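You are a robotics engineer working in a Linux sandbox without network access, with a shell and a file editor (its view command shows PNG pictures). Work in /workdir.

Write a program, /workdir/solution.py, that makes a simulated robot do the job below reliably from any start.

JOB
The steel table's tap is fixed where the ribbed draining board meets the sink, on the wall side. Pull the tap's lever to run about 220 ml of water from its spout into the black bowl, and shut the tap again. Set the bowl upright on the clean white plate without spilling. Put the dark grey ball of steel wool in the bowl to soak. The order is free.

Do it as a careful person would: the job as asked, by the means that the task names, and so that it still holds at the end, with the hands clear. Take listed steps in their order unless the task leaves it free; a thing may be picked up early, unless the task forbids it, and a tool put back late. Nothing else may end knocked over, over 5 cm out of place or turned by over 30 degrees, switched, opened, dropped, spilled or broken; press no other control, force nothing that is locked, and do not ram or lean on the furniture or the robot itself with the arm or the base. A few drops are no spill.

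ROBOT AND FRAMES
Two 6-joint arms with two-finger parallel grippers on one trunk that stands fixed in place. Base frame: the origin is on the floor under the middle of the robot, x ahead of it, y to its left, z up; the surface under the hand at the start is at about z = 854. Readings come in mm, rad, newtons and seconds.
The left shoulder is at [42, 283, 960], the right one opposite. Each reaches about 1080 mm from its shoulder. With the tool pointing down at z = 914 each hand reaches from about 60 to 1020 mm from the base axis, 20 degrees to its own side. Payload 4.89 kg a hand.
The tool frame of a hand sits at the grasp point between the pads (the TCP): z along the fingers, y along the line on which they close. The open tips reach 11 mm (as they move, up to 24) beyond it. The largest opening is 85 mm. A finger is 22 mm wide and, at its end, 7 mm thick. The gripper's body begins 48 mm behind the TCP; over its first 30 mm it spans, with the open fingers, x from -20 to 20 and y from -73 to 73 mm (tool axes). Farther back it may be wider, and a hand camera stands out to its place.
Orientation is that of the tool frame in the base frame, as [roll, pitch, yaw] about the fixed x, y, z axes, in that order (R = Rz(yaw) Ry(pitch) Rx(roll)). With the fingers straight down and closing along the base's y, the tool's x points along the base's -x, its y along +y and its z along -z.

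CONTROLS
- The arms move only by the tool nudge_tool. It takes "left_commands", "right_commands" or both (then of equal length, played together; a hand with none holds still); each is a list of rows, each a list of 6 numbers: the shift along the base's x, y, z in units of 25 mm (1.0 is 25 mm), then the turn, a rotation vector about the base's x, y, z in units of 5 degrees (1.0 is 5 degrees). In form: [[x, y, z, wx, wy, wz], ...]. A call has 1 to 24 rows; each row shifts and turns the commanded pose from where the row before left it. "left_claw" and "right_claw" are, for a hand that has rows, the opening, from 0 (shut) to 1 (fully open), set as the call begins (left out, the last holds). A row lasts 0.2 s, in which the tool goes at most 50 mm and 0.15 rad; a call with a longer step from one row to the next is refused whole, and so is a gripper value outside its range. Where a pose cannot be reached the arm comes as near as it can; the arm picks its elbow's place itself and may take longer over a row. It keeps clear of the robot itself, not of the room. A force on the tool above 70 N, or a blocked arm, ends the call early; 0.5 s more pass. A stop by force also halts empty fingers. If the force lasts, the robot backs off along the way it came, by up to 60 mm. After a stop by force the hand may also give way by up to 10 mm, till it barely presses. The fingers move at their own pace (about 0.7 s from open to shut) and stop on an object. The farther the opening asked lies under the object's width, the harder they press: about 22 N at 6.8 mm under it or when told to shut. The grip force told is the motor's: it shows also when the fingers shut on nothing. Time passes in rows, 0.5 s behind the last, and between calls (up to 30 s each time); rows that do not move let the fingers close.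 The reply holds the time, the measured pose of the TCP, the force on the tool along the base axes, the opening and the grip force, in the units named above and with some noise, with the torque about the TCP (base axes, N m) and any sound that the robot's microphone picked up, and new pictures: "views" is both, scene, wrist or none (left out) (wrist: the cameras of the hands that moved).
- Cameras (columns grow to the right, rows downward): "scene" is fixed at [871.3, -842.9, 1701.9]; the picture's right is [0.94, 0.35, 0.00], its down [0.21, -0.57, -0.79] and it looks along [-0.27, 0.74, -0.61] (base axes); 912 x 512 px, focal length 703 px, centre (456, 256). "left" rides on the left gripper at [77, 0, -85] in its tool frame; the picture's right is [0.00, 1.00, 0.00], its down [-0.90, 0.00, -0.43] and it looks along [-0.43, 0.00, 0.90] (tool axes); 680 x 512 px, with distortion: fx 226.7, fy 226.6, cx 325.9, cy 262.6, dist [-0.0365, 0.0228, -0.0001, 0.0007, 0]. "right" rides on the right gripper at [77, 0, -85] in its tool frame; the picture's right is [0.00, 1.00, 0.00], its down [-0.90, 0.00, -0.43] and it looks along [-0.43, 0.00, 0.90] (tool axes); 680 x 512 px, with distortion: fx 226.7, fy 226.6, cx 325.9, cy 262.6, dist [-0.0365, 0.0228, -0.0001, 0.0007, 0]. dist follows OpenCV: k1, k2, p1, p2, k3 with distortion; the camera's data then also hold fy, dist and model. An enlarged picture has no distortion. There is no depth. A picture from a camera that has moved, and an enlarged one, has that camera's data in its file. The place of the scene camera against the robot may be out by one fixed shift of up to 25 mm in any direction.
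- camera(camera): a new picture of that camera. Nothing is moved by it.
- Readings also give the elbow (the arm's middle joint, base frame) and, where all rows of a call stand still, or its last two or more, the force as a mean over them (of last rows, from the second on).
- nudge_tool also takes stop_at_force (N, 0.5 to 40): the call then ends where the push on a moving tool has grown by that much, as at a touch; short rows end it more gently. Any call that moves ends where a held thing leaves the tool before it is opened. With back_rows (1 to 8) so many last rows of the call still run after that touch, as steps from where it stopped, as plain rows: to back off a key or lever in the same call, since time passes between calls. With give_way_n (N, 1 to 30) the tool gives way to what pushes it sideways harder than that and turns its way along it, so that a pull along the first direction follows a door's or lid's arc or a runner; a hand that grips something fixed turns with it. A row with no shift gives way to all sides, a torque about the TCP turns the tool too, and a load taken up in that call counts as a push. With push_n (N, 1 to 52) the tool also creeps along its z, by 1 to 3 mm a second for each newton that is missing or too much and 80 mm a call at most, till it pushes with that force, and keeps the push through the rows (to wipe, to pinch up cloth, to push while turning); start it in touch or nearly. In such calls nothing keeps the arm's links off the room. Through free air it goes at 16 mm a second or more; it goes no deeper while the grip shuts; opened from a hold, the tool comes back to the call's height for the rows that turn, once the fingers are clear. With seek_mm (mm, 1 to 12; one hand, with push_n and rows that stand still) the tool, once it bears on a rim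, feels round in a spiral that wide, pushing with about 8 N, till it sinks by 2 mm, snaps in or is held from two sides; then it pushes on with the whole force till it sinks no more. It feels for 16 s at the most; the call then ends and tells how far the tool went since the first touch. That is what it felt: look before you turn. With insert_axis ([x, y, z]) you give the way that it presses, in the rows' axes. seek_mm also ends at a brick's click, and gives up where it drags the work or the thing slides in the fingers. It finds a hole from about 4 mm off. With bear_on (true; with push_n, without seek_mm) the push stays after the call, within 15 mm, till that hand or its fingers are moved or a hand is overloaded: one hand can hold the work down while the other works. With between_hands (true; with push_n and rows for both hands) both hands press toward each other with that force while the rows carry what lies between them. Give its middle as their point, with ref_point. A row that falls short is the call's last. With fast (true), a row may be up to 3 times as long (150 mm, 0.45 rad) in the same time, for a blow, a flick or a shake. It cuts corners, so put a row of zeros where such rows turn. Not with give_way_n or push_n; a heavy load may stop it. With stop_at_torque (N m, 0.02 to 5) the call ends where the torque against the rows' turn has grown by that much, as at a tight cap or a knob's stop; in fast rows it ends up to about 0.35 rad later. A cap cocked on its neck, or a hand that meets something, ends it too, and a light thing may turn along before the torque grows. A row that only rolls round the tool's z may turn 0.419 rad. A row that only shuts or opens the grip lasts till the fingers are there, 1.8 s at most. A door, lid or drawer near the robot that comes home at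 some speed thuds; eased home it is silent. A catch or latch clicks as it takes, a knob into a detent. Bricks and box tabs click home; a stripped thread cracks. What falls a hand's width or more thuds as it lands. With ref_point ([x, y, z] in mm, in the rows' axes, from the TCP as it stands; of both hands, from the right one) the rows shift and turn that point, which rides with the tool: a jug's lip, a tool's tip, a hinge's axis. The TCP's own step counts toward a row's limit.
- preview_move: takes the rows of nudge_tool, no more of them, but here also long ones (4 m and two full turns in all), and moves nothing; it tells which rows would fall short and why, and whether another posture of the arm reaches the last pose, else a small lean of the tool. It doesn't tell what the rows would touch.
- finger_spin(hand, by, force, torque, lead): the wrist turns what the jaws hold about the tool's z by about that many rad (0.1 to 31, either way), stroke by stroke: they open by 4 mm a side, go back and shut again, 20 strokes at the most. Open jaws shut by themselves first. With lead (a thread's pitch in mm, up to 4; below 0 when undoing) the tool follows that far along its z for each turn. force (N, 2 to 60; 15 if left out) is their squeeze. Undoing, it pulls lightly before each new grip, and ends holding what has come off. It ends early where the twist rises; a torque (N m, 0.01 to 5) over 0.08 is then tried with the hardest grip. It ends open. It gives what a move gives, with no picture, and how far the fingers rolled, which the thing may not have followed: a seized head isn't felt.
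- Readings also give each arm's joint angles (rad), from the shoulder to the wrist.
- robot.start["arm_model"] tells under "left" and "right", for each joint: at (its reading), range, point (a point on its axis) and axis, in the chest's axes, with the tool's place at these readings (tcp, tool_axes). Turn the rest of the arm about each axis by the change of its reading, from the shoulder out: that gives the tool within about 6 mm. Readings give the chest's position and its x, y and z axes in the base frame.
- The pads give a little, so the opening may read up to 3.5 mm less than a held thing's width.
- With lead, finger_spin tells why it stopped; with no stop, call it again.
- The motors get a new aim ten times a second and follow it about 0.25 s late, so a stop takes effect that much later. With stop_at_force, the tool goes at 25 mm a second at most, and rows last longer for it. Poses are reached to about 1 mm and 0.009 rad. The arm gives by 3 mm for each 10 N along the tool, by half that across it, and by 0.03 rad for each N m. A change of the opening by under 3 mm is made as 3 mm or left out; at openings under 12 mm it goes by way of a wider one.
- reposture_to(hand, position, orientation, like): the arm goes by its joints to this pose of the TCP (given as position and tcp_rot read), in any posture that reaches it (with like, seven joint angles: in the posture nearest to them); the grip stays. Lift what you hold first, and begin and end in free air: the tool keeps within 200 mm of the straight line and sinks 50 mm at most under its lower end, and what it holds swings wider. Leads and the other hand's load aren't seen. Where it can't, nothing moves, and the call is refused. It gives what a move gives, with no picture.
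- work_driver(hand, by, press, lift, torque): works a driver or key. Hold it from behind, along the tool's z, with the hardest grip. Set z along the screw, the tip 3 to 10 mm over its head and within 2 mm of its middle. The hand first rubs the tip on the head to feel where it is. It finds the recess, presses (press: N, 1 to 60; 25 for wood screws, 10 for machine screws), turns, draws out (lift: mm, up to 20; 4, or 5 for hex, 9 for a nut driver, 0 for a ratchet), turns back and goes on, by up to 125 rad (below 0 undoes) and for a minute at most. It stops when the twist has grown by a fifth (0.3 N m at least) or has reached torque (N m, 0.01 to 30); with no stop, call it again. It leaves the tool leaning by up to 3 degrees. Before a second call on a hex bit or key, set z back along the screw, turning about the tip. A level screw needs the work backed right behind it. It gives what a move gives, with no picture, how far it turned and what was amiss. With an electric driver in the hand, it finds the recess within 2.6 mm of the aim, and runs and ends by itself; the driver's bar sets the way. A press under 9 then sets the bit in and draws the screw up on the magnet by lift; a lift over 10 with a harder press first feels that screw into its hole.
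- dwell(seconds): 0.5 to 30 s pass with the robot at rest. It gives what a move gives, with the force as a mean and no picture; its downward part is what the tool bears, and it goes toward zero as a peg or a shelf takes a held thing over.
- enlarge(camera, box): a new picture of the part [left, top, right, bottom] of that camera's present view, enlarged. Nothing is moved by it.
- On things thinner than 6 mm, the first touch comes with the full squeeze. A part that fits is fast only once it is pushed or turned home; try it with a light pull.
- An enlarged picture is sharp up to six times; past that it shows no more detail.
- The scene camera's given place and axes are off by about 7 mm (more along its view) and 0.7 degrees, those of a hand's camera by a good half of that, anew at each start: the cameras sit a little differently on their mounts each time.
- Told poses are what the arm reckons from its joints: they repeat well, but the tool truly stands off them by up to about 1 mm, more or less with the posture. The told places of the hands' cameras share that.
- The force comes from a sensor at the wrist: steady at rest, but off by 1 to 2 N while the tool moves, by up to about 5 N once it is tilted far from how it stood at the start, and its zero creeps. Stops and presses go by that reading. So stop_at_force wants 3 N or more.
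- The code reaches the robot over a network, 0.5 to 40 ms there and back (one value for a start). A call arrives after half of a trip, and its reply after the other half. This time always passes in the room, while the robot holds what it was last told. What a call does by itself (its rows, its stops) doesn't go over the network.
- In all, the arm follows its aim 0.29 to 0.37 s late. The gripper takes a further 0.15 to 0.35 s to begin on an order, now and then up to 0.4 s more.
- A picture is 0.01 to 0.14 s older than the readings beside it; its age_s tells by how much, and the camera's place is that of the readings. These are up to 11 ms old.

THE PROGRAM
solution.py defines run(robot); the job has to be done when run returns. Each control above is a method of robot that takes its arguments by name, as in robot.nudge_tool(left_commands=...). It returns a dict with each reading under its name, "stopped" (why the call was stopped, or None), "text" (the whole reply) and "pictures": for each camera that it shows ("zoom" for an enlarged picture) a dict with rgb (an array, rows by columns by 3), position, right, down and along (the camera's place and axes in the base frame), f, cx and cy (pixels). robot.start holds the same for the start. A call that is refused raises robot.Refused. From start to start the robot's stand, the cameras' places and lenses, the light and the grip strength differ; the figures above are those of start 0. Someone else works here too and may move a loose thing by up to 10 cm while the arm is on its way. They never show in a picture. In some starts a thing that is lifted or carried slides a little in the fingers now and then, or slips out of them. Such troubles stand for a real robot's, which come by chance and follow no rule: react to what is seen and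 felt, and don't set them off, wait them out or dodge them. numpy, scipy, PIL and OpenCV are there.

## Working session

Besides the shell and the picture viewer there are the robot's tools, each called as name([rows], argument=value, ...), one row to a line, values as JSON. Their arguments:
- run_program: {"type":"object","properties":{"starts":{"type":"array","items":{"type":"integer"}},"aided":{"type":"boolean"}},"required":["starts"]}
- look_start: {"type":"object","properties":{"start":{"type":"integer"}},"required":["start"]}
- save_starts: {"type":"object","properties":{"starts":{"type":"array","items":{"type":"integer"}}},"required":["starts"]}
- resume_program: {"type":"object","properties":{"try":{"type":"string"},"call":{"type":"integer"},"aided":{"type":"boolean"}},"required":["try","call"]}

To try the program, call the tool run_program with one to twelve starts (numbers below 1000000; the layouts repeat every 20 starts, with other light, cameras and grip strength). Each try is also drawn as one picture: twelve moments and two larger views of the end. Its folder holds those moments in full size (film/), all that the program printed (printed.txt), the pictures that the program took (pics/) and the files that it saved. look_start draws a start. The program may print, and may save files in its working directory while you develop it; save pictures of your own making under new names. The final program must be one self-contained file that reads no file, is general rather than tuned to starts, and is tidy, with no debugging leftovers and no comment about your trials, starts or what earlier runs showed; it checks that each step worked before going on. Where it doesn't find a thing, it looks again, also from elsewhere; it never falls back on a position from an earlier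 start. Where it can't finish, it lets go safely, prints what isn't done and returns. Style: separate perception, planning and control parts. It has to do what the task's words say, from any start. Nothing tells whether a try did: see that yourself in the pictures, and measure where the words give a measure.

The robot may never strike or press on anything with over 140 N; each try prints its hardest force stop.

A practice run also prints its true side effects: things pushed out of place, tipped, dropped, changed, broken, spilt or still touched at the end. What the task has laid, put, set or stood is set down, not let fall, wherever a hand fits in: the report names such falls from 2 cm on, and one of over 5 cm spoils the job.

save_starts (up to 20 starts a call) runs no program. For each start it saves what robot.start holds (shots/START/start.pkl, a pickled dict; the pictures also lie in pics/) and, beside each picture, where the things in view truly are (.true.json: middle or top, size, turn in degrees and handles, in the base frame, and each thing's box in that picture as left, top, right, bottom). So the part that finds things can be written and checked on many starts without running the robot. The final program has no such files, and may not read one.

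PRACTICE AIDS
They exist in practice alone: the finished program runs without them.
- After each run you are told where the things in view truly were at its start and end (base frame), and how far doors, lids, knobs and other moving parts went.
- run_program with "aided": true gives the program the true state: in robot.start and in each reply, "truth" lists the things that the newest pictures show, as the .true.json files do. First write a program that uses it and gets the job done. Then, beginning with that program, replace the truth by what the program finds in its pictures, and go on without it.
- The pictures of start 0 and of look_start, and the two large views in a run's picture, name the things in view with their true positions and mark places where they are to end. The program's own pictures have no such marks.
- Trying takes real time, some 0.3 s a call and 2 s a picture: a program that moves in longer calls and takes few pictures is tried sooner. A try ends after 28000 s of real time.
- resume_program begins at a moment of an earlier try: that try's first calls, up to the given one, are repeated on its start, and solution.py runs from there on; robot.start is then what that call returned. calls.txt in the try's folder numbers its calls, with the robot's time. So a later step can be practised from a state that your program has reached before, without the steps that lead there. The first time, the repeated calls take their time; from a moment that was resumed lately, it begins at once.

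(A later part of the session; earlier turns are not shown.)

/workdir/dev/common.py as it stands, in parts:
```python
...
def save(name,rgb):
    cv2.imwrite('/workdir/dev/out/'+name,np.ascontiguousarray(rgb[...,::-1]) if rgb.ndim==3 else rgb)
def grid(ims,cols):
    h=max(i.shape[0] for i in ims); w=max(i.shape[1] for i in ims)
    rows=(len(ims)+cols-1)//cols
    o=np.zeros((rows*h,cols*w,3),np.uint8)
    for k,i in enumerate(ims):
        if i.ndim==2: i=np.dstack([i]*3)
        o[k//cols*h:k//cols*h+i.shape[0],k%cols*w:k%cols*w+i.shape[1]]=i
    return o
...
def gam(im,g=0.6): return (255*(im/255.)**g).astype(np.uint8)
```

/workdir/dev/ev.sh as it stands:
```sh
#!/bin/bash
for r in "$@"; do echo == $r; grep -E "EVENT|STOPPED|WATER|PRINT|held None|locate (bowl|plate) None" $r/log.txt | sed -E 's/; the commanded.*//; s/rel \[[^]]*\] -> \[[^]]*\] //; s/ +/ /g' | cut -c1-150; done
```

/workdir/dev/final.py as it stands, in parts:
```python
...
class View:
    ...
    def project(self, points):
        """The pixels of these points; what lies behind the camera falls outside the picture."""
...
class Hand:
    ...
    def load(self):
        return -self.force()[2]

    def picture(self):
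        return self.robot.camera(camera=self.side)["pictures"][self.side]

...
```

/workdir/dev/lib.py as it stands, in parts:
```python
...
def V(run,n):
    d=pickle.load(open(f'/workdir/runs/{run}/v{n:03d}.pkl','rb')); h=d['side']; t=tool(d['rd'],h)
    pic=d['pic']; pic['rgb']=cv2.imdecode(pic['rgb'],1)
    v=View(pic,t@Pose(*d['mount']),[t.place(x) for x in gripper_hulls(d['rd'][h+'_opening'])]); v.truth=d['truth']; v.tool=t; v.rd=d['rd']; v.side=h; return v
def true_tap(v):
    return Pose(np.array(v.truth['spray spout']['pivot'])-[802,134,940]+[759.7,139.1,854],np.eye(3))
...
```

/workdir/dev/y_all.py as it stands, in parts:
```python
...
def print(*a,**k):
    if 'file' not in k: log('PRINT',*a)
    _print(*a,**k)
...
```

run_program(starts=[0,1,2,3,6,13,14,18], aided=true)

```text
start 0: the program ran to its end; ended at 260 s after 189 calls; force stops 0; side effects: none; picture: runs/014_start0/film.png
truly, at the start (base frame, mm): plastic bowl middle [560.0, 50.0, 887.0], turned -90.0 degrees; side plate middle [690.0, -90.0, 864.0], turned -90.0 degrees; steel scourer middle [470.0, -140.0, 871.0], turned -90.0 degrees; spray spout middle [721.0, 219.0, 1171.0], turned to -0.0 degrees (shut 0.0, open 75.0); spray button middle [634.0, 287.0, 1018.0], slid to -0.0 (shut 0.0, open 3.0); paint flake middle [479.0, -62.0, 856.0], turned -69.0 degrees; paint flake middle [542.0, -66.0, 861.0], turned -16.0 degrees; plastic scraper middle [564.0, -271.0, 864.0], turned -74.0 degrees; tap lever middle [755.0, 136.0, 949.0], turned to -0.0 degrees (shut 0.0, open 24.0); paint flake middle [481.0, 32.0, 853.0], turned -94.0 degrees; small ladle middle [613.0, -305.0, 883.0], turned -72.0 degrees
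truly, at the end (base frame, mm): plastic bowl middle [690.0, -92.0, 893.0], turned -98.0 degrees; side plate middle [690.0, -90.0, 864.0], turned -90.0 degrees; steel scourer middle [683.0, -92.0, 903.0], turned -91.0 degrees; small ladle middle [613.0, -305.0, 883.0], turned -72.0 degrees; plastic scraper middle [564.0, -271.0, 864.0], turned -74.0 degrees; spray button middle [634.0, 287.0, 1018.0], slid to -0.0 (shut 0.0, open 3.0); large ladle middle [674.0, -327.0, 891.0], turned -72.0 degrees; spray head middle [880.0, -285.0, 1013.0], turned -90.0 degrees; spray trigger middle [880.0, -305.0, 1121.0], turned to -0.0 degrees (shut 0.0, open 20.0); spray bottle middle [880.0, -274.0, 983.0], turned -90.0 degrees; spray spout middle [721.0, 219.0, 1171.0], turned to -0.0 degrees (shut 0.0, open 75.0); paint flake middle [542.0, -66.0, 861.0], turned -16.0 degrees; paint flake middle [479.0, -62.0, 856.0], turned -69.0 degrees; paint flake middle [481.0, 32.0, 853.0], turned -94.0 degrees; tap lever middle [755.0, 136.0, 949.0], turned to -0.0 degrees (shut 0.0, open 24.0)
truly, parts that move: spray spout turns from 0 (shut) to 75 (open) degrees: -0 at the start, -0 to -0 on the way, -0 at the end; spray button slides from 0 (shut) to 3 (open) mm: -0 at the start, -0 to -0 on the way, -0 at the end; tap lever turns from 0 (shut) to 24 (open) degrees: -0 at the start, -0 to 6.7 on the way, -0 at the end; spray trigger turns from 0 (shut) to 20 (open) degrees: -0 at the start, -0 to -0 on the way, -0 at the end
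scenario A
Mishap: the bowl is not in the fingers.
water 229 flow 14.9
Done.

start 1: the program ran to its end; ended at 265 s after 187 calls; force stops 0; side effects: none; picture: runs/014_start1/film.png
truly, at the start (base frame, mm): plastic bowl middle [710.0, -100.0, 887.0], turned -90.0 degrees; side plate middle [840.0, -240.0, 864.0], turned -90.0 degrees; steel scourer middle [620.0, -290.0, 871.0], turned -90.0 degrees; spray button middle [784.0, 137.0, 1018.0], slid to -0.0 (shut 0.0, open 3.0); spray spout middle [871.0, 69.0, 1171.0], turned to -0.0 degrees (shut 0.0, open 75.0); paint flake middle [629.0, -212.0, 856.0], turned -69.0 degrees; plastic scraper middle [714.0, -421.0, 864.0], turned -74.0 degrees
truly, at the end (base frame, mm): plastic bowl middle [838.0, -243.0, 893.0], turned -87.0 degrees; side plate middle [840.0, -240.0, 864.0], turned -90.0 degrees; steel scourer middle [844.0, -238.0, 901.0], turned -83.0 degrees; small ladle middle [763.0, -455.0, 883.0], turned -72.0 degrees; plastic scraper middle [714.0, -421.0, 864.0], turned -74.0 degrees; spray button middle [784.0, 137.0, 1018.0], slid to -0.0 (shut 0.0, open 3.0); large ladle middle [824.0, -477.0, 891.0], turned -72.0 degrees; spray head middle [1030.0, -435.0, 1013.0], turned -90.0 degrees; spray bottle middle [1030.0, -424.0, 983.0], turned -90.0 degrees; spray spout middle [871.0, 69.0, 1171.0], turned to -0.0 degrees (shut 0.0, open 75.0); paint flake middle [692.0, -216.0, 861.0], turned -16.0 degrees; paint flake middle [629.0, -212.0, 856.0], turned -69.0 degrees; paint flake middle [631.0, -118.0, 853.0], turned -94.0 degrees; tap lever middle [905.0, -14.0, 949.0], turned to 0.0 degrees (shut 0.0, open 24.0)
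truly, parts that move: spray button slides from 0 (shut) to 3 (open) mm: -0 at the start, -0 to -0 on the way, -0 at the end; spray spout turns from 0 (shut) to 75 (open) degrees: -0 at the start, -0 to -0 on the way, -0 at the end; tap lever turns from 0 (shut) to 24 (open) degrees: -0 at the start, -0 to 7.2 on the way, 0 at the end; spray trigger turns from 0 (shut) to 20 (open) degrees: -0 at the start, -0 to -0 on the way, -0 at the end
scenario B
water 220 flow 18.3
Mishap: the steel wool is not in the fingers.
Done.

start 2: the program ran to its end; ended at 263 s after 186 calls; force stops 0; side effects: none; picture: runs/014_start2/film.png
truly, at the start (base frame, mm): plastic bowl middle [560.0, -150.0, 887.0], turned -90.0 degrees; side plate middle [690.0, -290.0, 864.0], turned -90.0 degrees; steel scourer middle [470.0, -340.0, 871.0], turned -90.0 degrees; spray head middle [880.0, -485.0, 1013.0], turned -90.0 degrees; spray button middle [634.0, 87.0, 1018.0], slid to -0.0 (shut 0.0, open 3.0); small ladle middle [613.0, -505.0, 883.0], turned -72.0 degrees; plastic scraper middle [564.0, -472.0, 864.0], turned -74.0 degrees; spray spout middle [721.0, 19.0, 1171.0], turned to -0.0 degrees (shut 0.0, open 75.0); large ladle middle [674.0, -527.0, 891.0], turned -72.0 degrees; spray bottle middle [880.0, -474.0, 983.0], turned -90.0 degrees; paint flake middle [542.0, -266.0, 861.0], turned -16.0 degrees; paint flake middle [481.0, -168.0, 853.0], turned -94.0 degrees; paint flake middle [479.0, -262.0, 856.0], turned -69.0 degrees
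truly, at the end (base frame, mm): plastic bowl middle [689.0, -290.0, 893.0], turned -87.0 degrees; side plate middle [690.0, -290.0, 864.0], turned -90.0 degrees; steel scourer middle [689.0, -290.0, 901.0], turned -58.0 degrees; small ladle middle [613.0, -505.0, 883.0], turned -72.0 degrees; plastic scraper middle [564.0, -472.0, 864.0], turned -74.0 degrees; spray button middle [634.0, 87.0, 1018.0], slid to -0.0 (shut 0.0, open 3.0); large ladle middle [674.0, -527.0, 891.0], turned -72.0 degrees; spray head middle [880.0, -485.0, 1013.0], turned -90.0 degrees; spray bottle middle [880.0, -474.0, 983.0], turned -90.0 degrees; spray spout middle [721.0, 19.0, 1171.0], turned to -0.0 degrees (shut 0.0, open 75.0); paint flake middle [542.0, -266.0, 861.0], turned -16.0 degrees; paint flake middle [479.0, -262.0, 856.0], turned -69.0 degrees; paint flake middle [481.0, -168.0, 853.0], turned -94.0 degrees; tap lever middle [755.0, -64.0, 949.0], turned to -0.0 degrees (shut 0.0, open 24.0)
truly, parts that move: spray button slides from 0 (shut) to 3 (open) mm: -0 at the start, -0 to -0 on the way, -0 at the end; spray spout turns from 0 (shut) to 75 (open) degrees: -0 at the start, -0 to -0 on the way, -0 at the end; tap lever turns from 0 (shut) to 24 (open) degrees: -0 at the start, -0 to 6.8 on the way, -0 at the end; spray trigger turns from 0 (shut) to 20 (open) degrees: -0 at the start, -0 to -0 on the way, -0 at the end
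scenario C
water 220 flow 16.7
Mishap: the steel wool is not in the fingers.
Done.

start 3: the program ran to its end; ended at 284 s after 215 calls; force stops 0; side effects: none; picture: runs/014_start3/film.png
truly, at the start (base frame, mm): plastic bowl middle [610.0, -150.0, 887.0], turned -90.0 degrees; side plate middle [740.0, -290.0, 864.0], turned -90.0 degrees; steel scourer middle [520.0, -340.0, 871.0], turned -90.0 degrees; spray button middle [684.0, 87.0, 1018.0], slid to -0.0 (shut 0.0, open 3.0); spray spout middle [771.0, 19.0, 1171.0], turned to -0.0 degrees (shut 0.0, open 75.0); paint flake middle [529.0, -262.0, 856.0], turned -69.0 degrees; paint flake middle [592.0, -266.0, 861.0], turned -16.0 degrees; paint flake middle [425.0, 45.0, 851.0], turned -30.0 degrees; plastic scraper middle [614.0, -472.0, 864.0], turned -74.0 degrees; paint flake middle [531.0, -168.0, 853.0], turned -94.0 degrees; tap lever middle [805.0, -64.0, 949.0], turned to -0.0 degrees (shut 0.0, open 24.0); small ladle middle [663.0, -505.0, 883.0], turned -72.0 degrees; large ladle middle [724.0, -527.0, 891.0], turned -72.0 degrees; spray head middle [930.0, -485.0, 1013.0], turned -90.0 degrees
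truly, at the end (base frame, mm): plastic bowl middle [738.0, -292.0, 893.0], turned -86.0 degrees; side plate middle [740.0, -290.0, 864.0], turned -90.0 degrees; steel scourer middle [736.0, -293.0, 900.0], turned -91.0 degrees; small ladle middle [663.0, -505.0, 883.0], turned -72.0 degrees; plastic scraper middle [614.0, -472.0, 864.0], turned -74.0 degrees; spray button middle [684.0, 87.0, 1018.0], slid to -0.0 (shut 0.0, open 3.0); large ladle middle [724.0, -527.0, 891.0], turned -72.0 degrees; spray head middle [930.0, -485.0, 1013.0], turned -90.0 degrees; spray bottle middle [930.0, -474.0, 983.0], turned -90.0 degrees; spray spout middle [771.0, 19.0, 1171.0], turned to -0.0 degrees (shut 0.0, open 75.0); paint flake middle [592.0, -266.0, 861.0], turned -16.0 degrees; paint flake middle [529.0, -262.0, 856.0], turned -69.0 degrees; paint flake middle [531.0, -168.0, 853.0], turned -94.0 degrees; tap lever middle [805.0, -64.0, 949.0], turned to -0.0 degrees (shut 0.0, open 24.0)
truly, parts that move: spray button slides from 0 (shut) to 3 (open) mm: -0 at the start, -0 to -0 on the way, -0 at the end; spray spout turns from 0 (shut) to 75 (open) degrees: -0 at the start, -0 to -0 on the way, -0 at the end; tap lever turns from 0 (shut) to 24 (open) degrees: -0 at the start, -0 to 6.2 on the way, -0 at the end; spray trigger turns from 0 (shut) to 20 (open) degrees: -0 at the start, -0 to -0 on the way, -0 at the end
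scenario D
water 229 flow 15.8
Mishap: the bowl has slid too far in the fingers.
Done.

start 6: the program ran to its end; ended at 261 s after 211 calls; force stops 0; side effects: none; picture: runs/014_start6/film.png
truly, at the start (base frame, mm): plastic bowl middle [610.0, 0.0, 887.0], turned -90.0 degrees; side plate middle [740.0, -140.0, 864.0], turned -90.0 degrees; steel scourer middle [520.0, -190.0, 871.0], turned -90.0 degrees; spray button middle [684.0, 237.0, 1018.0], slid to -0.0 (shut 0.0, open 3.0); spray spout middle [771.0, 169.0, 1171.0], turned to -0.0 degrees (shut 0.0, open 75.0); paint flake middle [529.0, -112.0, 856.0], turned -69.0 degrees; paint flake middle [592.0, -116.0, 861.0], turned -16.0 degrees; paint flake middle [425.0, 195.0, 851.0], turned -30.0 degrees; paint flake middle [531.0, -18.0, 853.0], turned -94.0 degrees; plastic scraper middle [614.0, -321.0, 864.0], turned -74.0 degrees; small ladle middle [663.0, -355.0, 883.0], turned -72.0 degrees; tap lever middle [805.0, 86.0, 949.0], turned to -0.0 degrees (shut 0.0, open 24.0); large ladle middle [724.0, -377.0, 891.0], turned -72.0 degrees; spray head middle [930.0, -335.0, 1013.0], turned -90.0 degrees; spray trigger middle [930.0, -355.0, 1121.0], turned to -0.0 degrees (shut 0.0, open 20.0)
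truly, at the end (base frame, mm): plastic bowl middle [738.0, -140.0, 893.0], turned -89.0 degrees; side plate middle [740.0, -140.0, 864.0], turned -90.0 degrees; steel scourer middle [738.0, -141.0, 900.0], turned -92.0 degrees; small ladle middle [663.0, -355.0, 883.0], turned -72.0 degrees; plastic scraper middle [614.0, -321.0, 864.0], turned -74.0 degrees; spray button middle [684.0, 237.0, 1018.0], slid to -0.0 (shut 0.0, open 3.0); large ladle middle [724.0, -377.0, 891.0], turned -72.0 degrees; spray head middle [930.0, -335.0, 1013.0], turned -90.0 degrees; spray trigger middle [930.0, -355.0, 1121.0], turned to -0.0 degrees (shut 0.0, open 20.0); spray bottle middle [930.0, -324.0, 983.0], turned -90.0 degrees; spray spout middle [771.0, 169.0, 1171.0], turned to -0.0 degrees (shut 0.0, open 75.0); paint flake middle [592.0, -116.0, 861.0], turned -16.0 degrees; paint flake middle [529.0, -112.0, 856.0], turned -69.0 degrees; paint flake middle [531.0, -18.0, 853.0], turned -94.0 degrees; tap lever middle [805.0, 86.0, 949.0], turned to 0.0 degrees (shut 0.0, open 24.0)
truly, parts that move: spray button slides from 0 (shut) to 3 (open) mm: -0 at the start, -0 to -0 on the way, -0 at the end; spray spout turns from 0 (shut) to 75 (open) degrees: -0 at the start, -0 to -0 on the way, -0 at the end; tap lever turns from 0 (shut) to 24 (open) degrees: -0 at the start, -0 to 3.9 on the way, 0 at the end; spray trigger turns from 0 (shut) to 20 (open) degrees: -0 at the start, -0 to -0 on the way, -0 at the end
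scenario E
water 11 flow None
water 178 flow 9.0
water 223 flow 9.0
Done.

start 13: the program ran to its end; ended at 385 s after 275 calls; force stops 0; side effects: none; picture: runs/014_start13/film.png
truly, at the start (base frame, mm): plastic bowl middle [660.0, -50.0, 887.0], turned -90.0 degrees; side plate middle [790.0, -190.0, 864.0], turned -90.0 degrees; steel scourer middle [570.0, -240.0, 871.0], turned -90.0 degrees; paint flake middle [579.0, -162.0, 856.0], turned -69.0 degrees; plastic scraper middle [664.0, -372.0, 864.0], turned -74.0 degrees; spray button middle [734.0, 187.0, 1018.0], slid to -0.0 (shut 0.0, open 3.0); paint flake middle [642.0, -166.0, 861.0], turned -16.0 degrees; paint flake middle [581.0, -68.0, 853.0], turned -94.0 degrees; spray spout middle [821.0, 119.0, 1171.0], turned to -0.0 degrees (shut 0.0, open 75.0); small ladle middle [713.0, -405.0, 883.0], turned -72.0 degrees
truly, at the end (base frame, mm): plastic bowl middle [789.0, -192.0, 893.0], turned -86.0 degrees; side plate middle [790.0, -190.0, 864.0], turned -90.0 degrees; steel scourer middle [786.0, -194.0, 904.0], turned -92.0 degrees; small ladle middle [713.0, -405.0, 883.0], turned -72.0 degrees; plastic scraper middle [664.0, -372.0, 864.0], turned -74.0 degrees; spray button middle [734.0, 187.0, 1018.0], slid to -0.0 (shut 0.0, open 3.0); large ladle middle [774.0, -427.0, 891.0], turned -72.0 degrees; spray head middle [980.0, -385.0, 1013.0], turned -90.0 degrees; spray bottle middle [980.0, -374.0, 983.0], turned -90.0 degrees; spray spout middle [821.0, 119.0, 1171.0], turned to -0.0 degrees (shut 0.0, open 75.0); paint flake middle [642.0, -166.0, 861.0], turned -16.0 degrees; paint flake middle [579.0, -162.0, 856.0], turned -69.0 degrees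; paint flake middle [581.0, -68.0, 853.0], turned -94.0 degrees; tap lever middle [855.0, 36.0, 949.0], turned to -0.0 degrees (shut 0.0, open 24.0)
truly, parts that move: spray button slides from 0 (shut) to 3 (open) mm: -0 at the start, -0 to -0 on the way, -0 at the end; spray spout turns from 0 (shut) to 75 (open) degrees: -0 at the start, -0 to -0 on the way, -0 at the end; tap lever turns from 0 (shut) to 24 (open) degrees: -0 at the start, -0 to 6.2 on the way, -0 at the end
scenario F
Mishap: injected.
water 220 flow 16.5
Mishap: injected 2.
Done.

start 14: the program ran to its end; ended at 262 s after 185 calls; force stops 0; side effects: none; picture: runs/014_start14/film.png
truly, at the start (base frame, mm): plastic bowl middle [610.0, 0.0, 887.0], turned -90.0 degrees; side plate middle [740.0, -140.0, 864.0], turned -90.0 degrees; steel scourer middle [520.0, -190.0, 871.0], turned -90.0 degrees; spray button middle [684.0, 237.0, 1018.0], slid to -0.0 (shut 0.0, open 3.0); spray spout middle [771.0, 169.0, 1171.0], turned to -0.0 degrees (shut 0.0, open 75.0); plastic scraper middle [614.0, -322.0, 864.0], turned -74.0 degrees; paint flake middle [425.0, 195.0, 851.0], turned -30.0 degrees; tap lever middle [805.0, 86.0, 949.0], turned to -0.0 degrees (shut 0.0, open 24.0); paint flake middle [529.0, -112.0, 856.0], turned -69.0 degrees; paint flake middle [592.0, -116.0, 861.0], turned -16.0 degrees; small ladle middle [663.0, -355.0, 883.0], turned -72.0 degrees; paint flake middle [531.0, -18.0, 853.0], turned -94.0 degrees; large ladle middle [724.0, -377.0, 891.0], turned -72.0 degrees; spray head middle [930.0, -335.0, 1013.0], turned -90.0 degrees; spray trigger middle [930.0, -355.0, 1121.0], turned to -0.0 degrees (shut 0.0, open 20.0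)
truly, at the end (base frame, mm): plastic bowl middle [738.0, -141.0, 893.0], turned -86.0 degrees; side plate middle [740.0, -140.0, 864.0], turned -90.0 degrees; steel scourer middle [734.0, -142.0, 901.0], turned -91.0 degrees; small ladle middle [663.0, -355.0, 883.0], turned -72.0 degrees; plastic scraper middle [614.0, -322.0, 864.0], turned -74.0 degrees; spray button middle [684.0, 237.0, 1018.0], slid to -0.0 (shut 0.0, open 3.0); large ladle middle [724.0, -377.0, 891.0], turned -72.0 degrees; spray head middle [930.0, -335.0, 1013.0], turned -90.0 degrees; spray trigger middle [930.0, -355.0, 1121.0], turned to -0.0 degrees (shut 0.0, open 20.0); spray bottle middle [930.0, -324.0, 983.0], turned -90.0 degrees; spray spout middle [771.0, 169.0, 1171.0], turned to -0.0 degrees (shut 0.0, open 75.0); paint flake middle [592.0, -116.0, 861.0], turned -16.0 degrees; paint flake middle [529.0, -112.0, 856.0], turned -69.0 degrees; paint flake middle [531.0, -18.0, 853.0], turned -94.0 degrees; tap lever middle [805.0, 86.0, 949.0], turned to -0.0 degrees (shut 0.0, open 24.0)
truly, parts that move: spray button slides from 0 (shut) to 3 (open) mm: -0 at the start, -0 to -0 on the way, -0 at the end; spray spout turns from 0 (shut) to 75 (open) degrees: -0 at the start, -0 to -0 on the way, -0 at the end; tap lever turns from 0 (shut) to 24 (open) degrees: -0 at the start, -0 to 6.6 on the way, -0 at the end; spray trigger turns from 0 (shut) to 20 (open) degrees: -0 at the start, -0 to -0 on the way, -0 at the end
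scenario G
water 221 flow 16.6
Mishap: the bowl is not in the fingers.
Done.

start 18: the program ran to its end; ended at 226 s after 165 calls; force stops 0; side effects: none; picture: runs/014_start18/film.png
truly, at the start (base frame, mm): plastic bowl middle [610.0, 0.0, 887.0], turned -90.0 degrees; side plate middle [740.0, -140.0, 864.0], turned -90.0 degrees; steel scourer middle [520.0, -190.0, 871.0], turned -90.0 degrees; spray button middle [684.0, 237.0, 1018.0], slid to -0.0 (shut 0.0, open 3.0); spray spout middle [771.0, 169.0, 1171.0], turned to -0.0 degrees (shut 0.0, open 75.0); paint flake middle [529.0, -112.0, 856.0], turned -69.0 degrees; paint flake middle [592.0, -116.0, 861.0], turned -16.0 degrees; plastic scraper middle [614.0, -322.0, 864.0], turned -74.0 degrees; paint flake middle [531.0, -18.0, 853.0], turned -94.0 degrees; small ladle middle [663.0, -355.0, 883.0], turned -72.0 degrees; spray head middle [930.0, -335.0, 1013.0], turned -90.0 degrees; large ladle middle [724.0, -377.0, 891.0], turned -72.0 degrees; spray trigger middle [930.0, -355.0, 1121.0], turned to -0.0 degrees (shut 0.0, open 20.0); tap lever middle [805.0, 86.0, 949.0], turned to -0.0 degrees (shut 0.0, open 24.0)
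truly, at the end (base frame, mm): plastic bowl middle [738.0, -141.0, 893.0], turned -87.0 degrees; side plate middle [740.0, -140.0, 864.0], turned -90.0 degrees; steel scourer middle [730.0, -143.0, 901.0], turned -96.0 degrees; small ladle middle [663.0, -355.0, 883.0], turned -72.0 degrees; plastic scraper middle [614.0, -322.0, 864.0], turned -74.0 degrees; spray button middle [684.0, 237.0, 1018.0], slid to -0.0 (shut 0.0, open 3.0); large ladle middle [724.0, -377.0, 891.0], turned -72.0 degrees; spray head middle [930.0, -335.0, 1013.0], turned -90.0 degrees; spray bottle middle [930.0, -324.0, 983.0], turned -90.0 degrees; spray spout middle [771.0, 169.0, 1171.0], turned to -0.0 degrees (shut 0.0, open 75.0); paint flake middle [592.0, -116.0, 861.0], turned -16.0 degrees; paint flake middle [529.0, -112.0, 856.0], turned -69.0 degrees; paint flake middle [531.0, -18.0, 853.0], turned -94.0 degrees; tap lever middle [805.0, 86.0, 949.0], turned to -0.0 degrees (shut 0.0, open 24.0)
truly, parts that move: spray button slides from 0 (shut) to 3 (open) mm: -0 at the start, -0 to -0 on the way, -0 at the end; spray spout turns from 0 (shut) to 75 (open) degrees: -0 at the start, -0 to -0 on the way, -0 at the end; spray trigger turns from 0 (shut) to 20 (open) degrees: -0 at the start, -0 to -0 on the way, -0 at the end; tap lever turns from 0 (shut) to 24 (open) degrees: -0 at the start, -0 to 6.2 on the way, -0 at the end
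scenario H
water 220 flow 15.3
Mishap: the steel wool is not in the fingers.
Done.
```

```bash
cd /workdir/runs; ../dev/ev.sh 014_* | grep -v "PRINT water"; for s in 13 6 0; do echo == $s; grep -E "water seen|WATER| lever " 014_start$s/log.txt | awk '/water seen/{printf "%s ",$5} / lever /{printf "[L %s %s] ",$1,$3} /WATER/{printf "{%s} ",$3} END{print ""}'; done; grep -h "locate steel" 014_start{1,2}/log.txt | cut -c1-100
```

```text
== 014_start0
 54.2 PRINT INJECT check_bowl_hold
 56.5 EVENT plastic bowl [524. 132. 926.] -> [532. 128. 887.] tilt 0 open 30.0
 58.9 PRINT Mishap: the bowl is not in the fingers.
 142.5 WATER 229 flow 14.924988931105137
 239.9 EVENT steel scourer [683. -92. 898.] -> [683. -92. 903.] tilt 0 open 75.9
 259.7 PRINT Done.
== 014_start1
 52.9 EVENT plastic bowl [713. -98. 926.] -> [672. -98. 921.] tilt 2 open 2.7
 102.1 WATER 220 flow 18.310277721856302
 126.8 EVENT plastic bowl [672. 60. 925.] -> [673. -19. 919.] tilt 2 open 2.7
 179.9 EVENT steel scourer [ 620. -290. 871.] -> [ 614. -320. 871.] tilt 0 open 84.7
 196.1 PRINT INJECT carry_wool
 201.2 EVENT steel scourer [ 728. -281. 967.] -> [ 725. -285. 882.] tilt 26 open 79.9
 206.2 PRINT Mishap: the steel wool is not in the fingers.
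 235.2 EVENT steel scourer [ 725. -285. 882.] -> [ 725. -283. 886.] tilt 26 open 47.9
 245.2 EVENT steel scourer [ 840. -242. 910.] -> [ 844. -238. 901.] tilt 0 open 76.5
 265.1 PRINT Done.
== 014_start13
 84.0 PRINT INJECT wait_for_water
 84.0 PRINT Mishap: injected.
 222.0 WATER 220 flow 16.480931605488234
 314.7 PRINT INJECT set_wool_down
 314.7 PRINT Mishap: injected 2.
 354.0 EVENT steel scourer [ 570. -240. 871.] -> [ 570. -239. 875.] tilt 0 open 49.9
 365.1 EVENT steel scourer [ 786. -193. 900.] -> [ 786. -194. 904.] tilt 0 open 76.4
 385.1 PRINT Done.
== 014_start14
 103.2 WATER 221 flow 16.564729867482132
 129.6 PRINT INJECT bring_over_plate
 132.3 EVENT plastic bowl [573. 3. 927.] -> [567. 3. 887.] tilt 0 open 29.9
 134.8 PRINT Mishap: the bowl is not in the fingers.
 230.2 EVENT steel scourer [ 520. -190. 871.] -> [ 520. -191. 875.] tilt 0 open 49.9
 261.9 PRINT Done.
== 014_start18
 105.2 WATER 220 flow 15.290519877675825
 195.5 PRINT INJECT carry_wool
 201.9 EVENT steel scourer [ 730. -141. 967.] -> [ 730. -143. 901.] tilt 0 open 80.4
 205.6 PRINT Mishap: the steel wool is not in the fingers.
 226.1 PRINT Done.
== 014_start2
 103.6 WATER 220 flow 16.68056713928274
 192.8 PRINT INJECT carry_wool
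 198.2 EVENT steel scourer [ 604. -310. 969.] -> [ 542. -335. 871.] tilt 180 open 80.3
 202.8 PRINT Mishap: the steel wool is not in the fingers.
 232.6 EVENT steel scourer [ 542. -335. 871.] -> [ 542. -335. 875.] tilt 180 open 48.0
 263.0 PRINT Done.
== 014_start3
 35.3 PRINT INJECT take_bowl
 105.4 WATER 229 flow 15.753868964878128
 132.1 PRINT Mishap: the bowl has slid too far in the fingers.
 189.1 PRINT INJECT bring_over_plate
 284.1 PRINT Done.
== 014_start6
 82.5 PRINT INJECT run_water
 96.9 WATER 11 flow None
 99.1 PRINT INJECT wait_for_water
 124.3 WATER 178 flow 8.994423457456396
 137.9 WATER 223 flow 8.994423457456396
 260.7 PRINT Done.
== 13
[L 84.0 7.0] [L 88.1 -1.8] [L 202.2 7.0] 68 86 102 None None None None None 204 220 236 [L 215.5 -1.8] 263 {220} 
== 6
[L 84.6 2.0] None None None None [L 90.2 -1.8] 11 {11} [L 99.1 5.0] 6 21 28 39 47 58 68 80 None None None None None None None [L 117.8 -1.8] 188 {178} [L 126.6 5.0] 185 191 201 [L 131.2 -1.8] 226 {223} 
== 0
[L 121.4 7.0] None 27 47 60 82 102 121 None 162 None 195 213 [L 136.0 -1.8] 239 {229} 
 172.6 v048 locate steel wool None 0.06/0.00 
 174.8 v049 locate steel wool [ 619.2 -287.7  854. ] 0.75/0.27 err [-0.8  2.3  0.5]
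 177.6 v050 locate steel wool [ 618.6 -287.5  854. ] 0.80/0.00 err [-1.4  2.5  0.5]
 179.9 v051 locate steel wool [ 615.  -318.8  854. ] 0.82/0.00 err [1.  1.2 0.5]
 184.2 v052 locate steel wool [ 614.  -319.8  854. ] 0.76/0.28 err [-0.   0.2  0.5]
 186.8 v053 locate steel wool [ 613.3 -319.5  854. ] 0.75/0.00 err [-0.7  0.5  0.5]
 190.5 v054 locate steel wool [ 611.2 -319.8  854. ] 0.58/0.00 err [-2.8  0.2  0.5]
 220.9 v057 locate steel wool None 0.07/0.00 
 223.1 v058 locate steel wool [ 724.6 -286.4  854. ] 0.53/0.27 err [ -0.4  -1.4 -10.5]
 225.8 v059 locate steel wool [ 730.8 -281.7  854. ] 0.54/0.24 err [  5.8   3.3 -10.5]
 228.2 v060 locate steel wool [ 720.3 -283.6  854. ] 0.49/0.00 err [ -4.7   1.4 -10.5]
 232.0 v061 locate steel wool [ 726.5 -284.8  854. ] 0.44/0.00 err [  1.5   0.2 -10.5]
 259.7 v065 locate steel wool [ 843.1 -237.   883.8] 0.83/0.00 err [-0.9  1.   0.3]
 175.5 v049 locate steel wool None 0.13/0.06 
 177.7 v050 locate steel wool [ 468.9 -340.7  854. ] 0.66/0.27 err [-1.1 -0.7  0.5]
 180.4 v051 locate steel wool [ 468.2 -340.7  854. ] 0.73/0.00 err [-1.8 -0.7  0.5]
 183.1 v052 locate steel wool [ 470.7 -341.3  854. ] 0.77/0.00 err [ 0.7 -1.3  0.5]
 187.0 v053 locate steel wool [ 466.6 -339.9  854. ] 0.59/0.00 err [-3.4  0.1  0.5]
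 217.8 v056 locate steel wool None 0.12/0.05 
 220.0 v057 locate steel wool [ 538.2 -335.4  854. ] 0.57/0.28 err [-3.8 -0.4  0.5]
 222.6 v058 locate steel wool [ 538.8 -336.3  854. ] 0.57/0.32 err [-3.2 -1.3  0.5]
 225.2 v059 locate steel wool [ 539.5 -335.8  854. ] 0.62/0.00 err [-2.5 -0.8  0.5]
 229.1 v060 locate steel wool [ 540.6 -336.   854. ] 0.55/0.00 err [-1.4 -1.   0.5]
 257.6 v064 locate steel wool [ 687.3 -290.5  883.8] 0.77/0.00 err [-1.7 -0.5  0.3]
```

```bash
cd /workdir/dev && cat > x2.py <<'E'
from lib import *
T=[t for c in ('scene','left','right') for t in json.load(open(f'/workdir/shots/0/pics/000_{c}.true.json'))['things']]
seen=set()
for t in T:
    k=tuple(t['centre'])
    if k not in seen and any(w in t['name'] for w in('flake','scraper','scourer','ladle')): seen.add(k); print(t['name'],t['centre'],t['size'],t.get('turn'),t['tilt'])
ims=[]
for run,n in (('014_start2',51),('014_start1',59),('014_start2',58)):
    v=V(run,n); o=true_tap(v).at-[759.7,139.1,854]
    X,Y=np.meshgrid(np.arange(380,720,.8),np.arange(-300,60,.8),indexing='ij')
    P=np.stack([X,Y,0*X+858],-1)+o
    im=gam(cv2.remap(v.picture['rgb'],v.project(P).astype('f'),None,cv2.INTER_CUBIC),.7)
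    for x in range(400,720,50): cv2.putText(im,str(x),(0,int((x-380)/.8)),0,.35,(255,255,0))
    for y in range(-250,60,50): cv2.putText(im,'|'+str(y),(int((y+300)/.8),10),0,.35,(255,255,0))
    ims.append(im)
save('x2.png',grid(ims,3))
E
python3 x2.py
```

```text
steel scourer [470.0, -140.0, 871.0] [74.0, 74.0, 35.0] None 0
paint flake [479.0, -62.0, 856.0] [36.0, 22.0, 8.0] None 28
paint flake [542.0, -66.0, 861.0] [39.0, 28.0, 19.0] None 31
plastic scraper [564.0, -271.0, 864.0] [46.0, 201.0, 28.0] None 0
paint flake [481.0, 32.0, 853.0] [12.0, 13.0, 3.0] None 32
small ladle [613.0, -305.0, 883.0] [68.0, 67.0, 268.0] None 91
```

View /workdir/dev/out/x2.png

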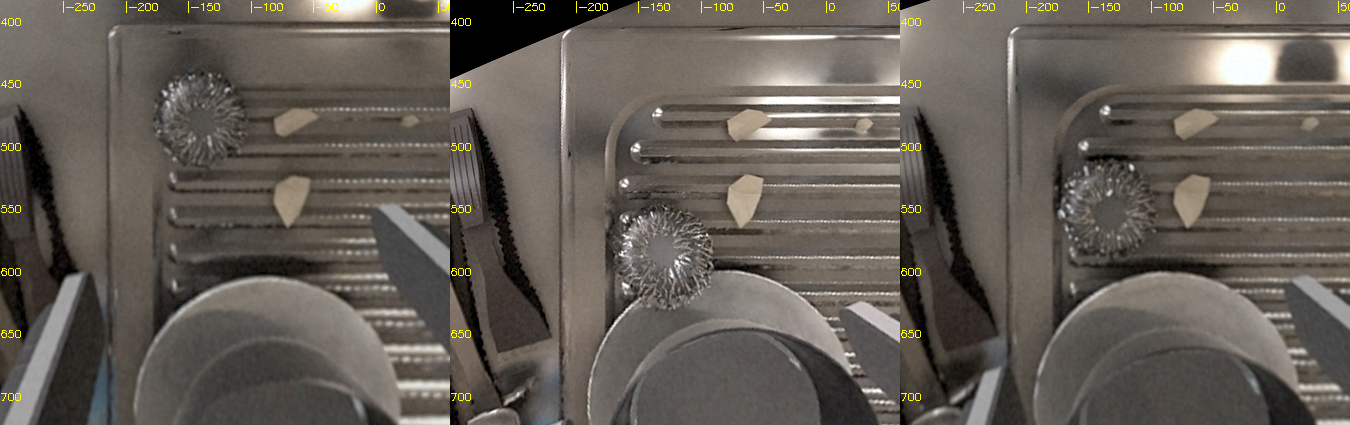

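```bash
cd /workdir/dev && ls && cat build.sh && wc -l a_head.py b_shapes.py c_vision.py d_plan.py e_ctrl.py f_job.py && cat a_head.py b_shapes.py
```

```text
a_head.py
b_shapes.py
build.sh
c_vision.py
cal.py
cal0r.npy
common.py
d_plan.py
dry.py
e1.py
e2.py
e3.py
e4.py
e5.py
e_ctrl.py
ev.sh
f_job.py
final.py
fit0.py
g1.py
g2.py
lib.py
lib0.py
out
p0.py
sub.py
t1.py
t2.py
t3.py
t4.py
u1.py
u10.py
u2.py
u3.py
u4.py
u5.py
u6.py
u7.py
u8.py
u9.py
w1.py
w2.py
w3.py
w4.py
w5.py
w6.py
w7.py
w8.py
w9.py
x1.py
x2.py
y_all.py
y_fault.py
y_starts.py
z_spy.py
#!/bin/bash
cd /workdir/dev
cat a_head.py b_shapes.py c_vision.py d_plan.py e_ctrl.py f_job.py > final.py
if [ "$1" = final ]; then cp final.py ../solution.py; else cat final.py ${1:-z_spy.py} > ../solution.py; fi
python3 -m py_compile ../solution.py && rm -rf ../__pycache__ && wc -l final.py
   81 a_head.py
  141 b_shapes.py
  238 c_vision.py
   99 d_plan.py
   92 e_ctrl.py
  377 f_job.py
 1028 total
"""Run 220 ml from the tap into the black bowl, set it on the plate and put the steel wool in.

The left hand carries the bowl by its rim and weighs it while the right hand works the lever.
Lengths are in mm, angles in rad, forces in N; places are in the base frame unless stated.
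"""
import time
from collections import namedtuple
from contextlib import contextmanager
from functools import lru_cache, partial

import cv2
import numpy as np
from scipy.spatial.transform import Rotation
from scipy.stats import theilslopes

WANTED_ML = 220.0
NEWTON_PER_ML = 0.00981
BOARD_Z = 854.0
UP = np.array([0.0, 0.0, 1.0])


class Failure(Exception):
    """A step could not be done."""


@contextmanager
def tolerated():
    """Report a step's failure and go on."""
    try:
        yield
    except Failure as mishap:
        print(f"Mishap: {mishap}.")


# ----------------------------------------------------------------------------------------------
# Geometry
# ----------------------------------------------------------------------------------------------

class Pose(namedtuple("Pose", "at axes")):
    """A frame: its origin and its axes as columns. `a @ b` is b, given in a, seen from outside."""

    def __matmul__(self, other):
        return Pose(self.place(other.at), self.axes @ other.axes)

    def place(self, point):
        return self.at + np.asarray(point, float) @ self.axes.T

    def inverse(self):
        return Pose(-self.at @ self.axes, self.axes.T)

    def shifted(self, shift):
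        return Pose(self.at + shift, self.axes)


def unit(vector):
    vector = np.asarray(vector, float)
    return vector / (np.linalg.norm(vector, axis=-1, keepdims=True) + 1e-12)


def turn(rotation_vector):
    return Rotation.from_rotvec(rotation_vector).as_matrix()


def frame(z, y):
    """Axes with the given z, and y as near to the given one as can be."""
    z = unit(z)
    y = unit(y - z * np.dot(y, z))
    return np.column_stack([np.cross(y, z), y, z])


def heading(angle):
    """Level unit vectors at these angles from x."""
    return np.stack([np.cos(angle), np.sin(angle), np.zeros_like(angle)], axis=-1)


def level_distance(a, b):
    return float(np.linalg.norm(a[:2] - b[:2]))


def at_height(point, z):
    return np.array([point[0], point[1], z])


# ----------------------------------------------------------------------------------------------
# Perception: the shapes that are looked for
# ----------------------------------------------------------------------------------------------
# A shape is a function of the eye's place in the thing's own frame, one row for each trial pose.
# It gives the edges seen from there. An edge's polarity tells which side of it is the brighter:
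# +1 the right of its tangent in the picture, -1 the left, 0 either.

Edges = namedtuple("Edges", "points tangents polarity")


def joined(*parts):
    return Edges(*(np.concatenate(field, axis=1) for field in zip(*parts)))


def edges(eye, points, tangents, polarity=0):
    shape = (len(eye), np.shape(points)[-2])
    return Edges(np.broadcast_to(points, shape + (3,)), np.broadcast_to(tangents, shape + (3,)),
                 np.broadcast_to(polarity, shape))


def arc(eye, centre, radius, count, reach=np.pi, polarity=0):
    """A level circle, as far as `reach` to either side of its point nearest to the eye."""
    offset = eye - centre
    angles = np.arctan2(offset[:, 1:2], offset[:, :1]) + np.linspace(-reach, reach, count)
    outward = heading(angles)
    return edges(eye, centre + radius * outward, np.cross(UP, outward), polarity)


def rod(eye, start, end, radii, count):
    """The two flanks of a round rod."""
    start, end = np.array(start, float), np.array(end, float)
    along, steps = unit(end - start), (np.arange(count)[:, None] + 0.5) / count
    side = unit(np.cross(along, eye - start))[:, None]
    middle, radius = start + steps * (end - start), radii[0] + steps * (radii[-1] - radii[0])
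    return joined(*(edges(eye, middle + sign * radius * side, along) for sign in (1, -1)))


# The gripper, in its tool frame. The hand camera's axes are the picture's right, down and depth.
CAMERA_MOUNT = Pose(np.array([77.0, 0.0, -85.0]), frame([-0.43, 0.0, 0.903], [-0.903, 0.0, -0.43]))
FULL_OPENING = 85.0
OPEN_FINGER_EDGES = (  # from, to, polarity and number of points, on the gripper's +y side
    ((12.9, 42.7, -27.9), (12.9, 42.7, 3.1), 1, 10),
    ((12.9, 48.0, -27.9), (12.9, 48.0, 3.1), 0, 4),
    ((12.9, 43.0, -29.5), (12.9, 47.5, -29.5), -1, 3),
    ((12.9, 43.0, 4.2), (12.9, 48.0, 4.2), 0, 2),
    ((-9.1, 42.4, -26.9), (-9.1, 42.4, 5.1), -1, 10),
    ((21.4, 29.8, -49.6), (21.4, 18.5, -62.4), 0, 8),
    ((21.4, 46.5, -43.9), (21.4, 37.7, -55.6), 0, 4),
    ((19.4, 6.6, -54.5), (19.4, 13.0, -54.5), -1, 5),
    ((19.4, 0.0, -56.1), (19.4, 6.6, -54.5), -1, 4),
)


def open_gripper_shape(eye):
    parts = []
    for start, end, polarity, count in OPEN_FINGER_EDGES:
        for side in (1, -1):
            a, b = np.multiply(start, [1, side, 1]), np.multiply(end, [1, side, 1])
            steps = (np.arange(count)[:, None] + 0.5) / count
            parts.append(edges(eye, a + steps * (b - a), unit(b - a), polarity * side))
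    return joined(*parts)


def gripper_hulls(opening):
    """Corners of convex pieces that together cover the gripper at this opening."""
    half = opening / 2
    tip = 8 + 14 * np.sqrt(max(0.0, 1 - (opening / FULL_OPENING) ** 1.5))
    pad = [(x, half + y, z) for x in (-12, 12) for y in (-1, 9) for z in (tip, tip - 38)]
    link = [(-12, half - 1, tip - 34), (14, half + 20, tip - 34), (20, 74, -72), (20, 8, -72)]
    palm = [(20, y, z) for y in (-40, 40) for z in (-50, -80)]
    return [np.multiply(hull, [1, side, 1]) for hull in (pad, link) for side in (1, -1)] + [
        np.array(palm)]


# The bowl, the plate and the wool stand on their origins.
BOWL_HEIGHT, BOWL_RADIUS, BOWL_WALL_LEAN = 65.0, 83.0, np.radians(22)
PLATE_HEIGHT, PLATE_RADIUS, PLATE_FLOOR = 20.0, 99.3, 6.5
WOOL_HEIGHT, WOOL_RADIUS = 35.0, 37.0

# The bowl's inside from its floor up: heights, the radius at each, and the ml that it holds so far.
LEVELS = np.arange(4.5, 60, 0.25)
LEVEL_RADII = np.interp(LEVELS, [4.5, 14, 26, 41, 65], [36, 48, 61, 71, 80])
LEVEL_ML = np.cumsum(np.pi * LEVEL_RADII ** 2 * 0.25) / 1000


def bowl_shape(eye, water_ml):
    """The rim, the near inner edge of its lighter top, and the edge of the water or the floor."""
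    level, radius = (np.interp(water_ml, LEVEL_ML, table) for table in (LEVELS, LEVEL_RADII))
    return joined(arc(eye, BOWL_HEIGHT * UP, BOWL_RADIUS - 1.0, 72),
                  arc(eye, BOWL_HEIGHT * UP, BOWL_RADIUS - 3.6, 28, reach=1.5, polarity=1),
                  arc(eye, level * UP, radius, 32))


def plate_shape(eye):
    return arc(eye, PLATE_HEIGHT * UP, PLATE_RADIUS, 96, polarity=-1)


def wool_shape(eye):
    """The wires that run outward over the flattened ball (+1), and smooth ground around (-1)."""
    outward, half = heading(np.linspace(0, 2 * np.pi, 120, endpoint=False)), WOOL_HEIGHT / 2
    slant = np.arcsin(np.resize([0.4, 0.75, 0.57, 0.92], (120, 1)))
    wires = edges(eye, WOOL_RADIUS * np.sin(slant) * outward + half * (1 + np.cos(slant)) * UP,
                  unit(WOOL_RADIUS * np.cos(slant) * outward - half * np.sin(slant) * UP), 1)
    return joined(wires, arc(eye, half * UP, WOOL_RADIUS + 7, 60, polarity=-1))


# The tap's origin lies in the board's plane under the mixer, x toward the wall, y toward the sink.
LEVER_PIVOT = np.array([8.4, 5.5, 85.0])
LEVER_ROOT, LEVER_TIP = np.array([-17.5, -11.6, 101.7]), np.array([-70.9, -46.7, 106.2])
NOZZLE, NOZZLE_RADIUS = np.array([-108.8, 149.4, 103.0]), 24.0


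def mixer_shape(eye):
    return joined(
        arc(eye, 6 * UP, 25.5, 12, reach=1.9),
        arc(eye, 6 * UP, 20.4, 8, reach=1.3),
        arc(eye, 79.5 * UP, 21.5, 8, reach=1.2),
        arc(eye, 111 * UP, 20.0, 20),
        rod(eye, 10 * UP, 106 * UP, [20.4, 21.5], 10),
        rod(eye, LEVER_ROOT, LEVER_TIP, [4.0], 16))


def spray_head_shape(eye):
    return joined(
        rod(eye, NOZZLE + 4 * UP, NOZZLE + 14 * UP, [NOZZLE_RADIUS], 2),
        arc(eye, NOZZLE + 23.5 * UP, 16.5, 4, reach=1.1),
        rod(eye, (-109.3, 149.8, 129), (-110.6, 151.1, 208), [16.4, 12.4], 8),
        rod(eye, (-110.9, 151.4, 224), (-111.4, 151.8, 250), [14.5], 3),
        rod(eye, (-111.5, 151.9, 256), (-112.2, 152.5, 296), [5.5], 4))


def tap_shape(eye):
    """The mixer and the spray head, with the riser, its spring and the arm between them."""
    return joined(
        mixer_shape(eye),
        spray_head_shape(eye),
        rod(eye, (40.4, -2.6, 121), (41.8, 7.8, 226), [9.6], 10),
        rod(eye, (41.9, 8.2, 230), (41.9, 8.2, 320), [13.0, 12.0], 6),
        rod(eye, (28.8, 20.5, 243.7), (-95.2, 136.7, 243.7), [5.5], 12))
```

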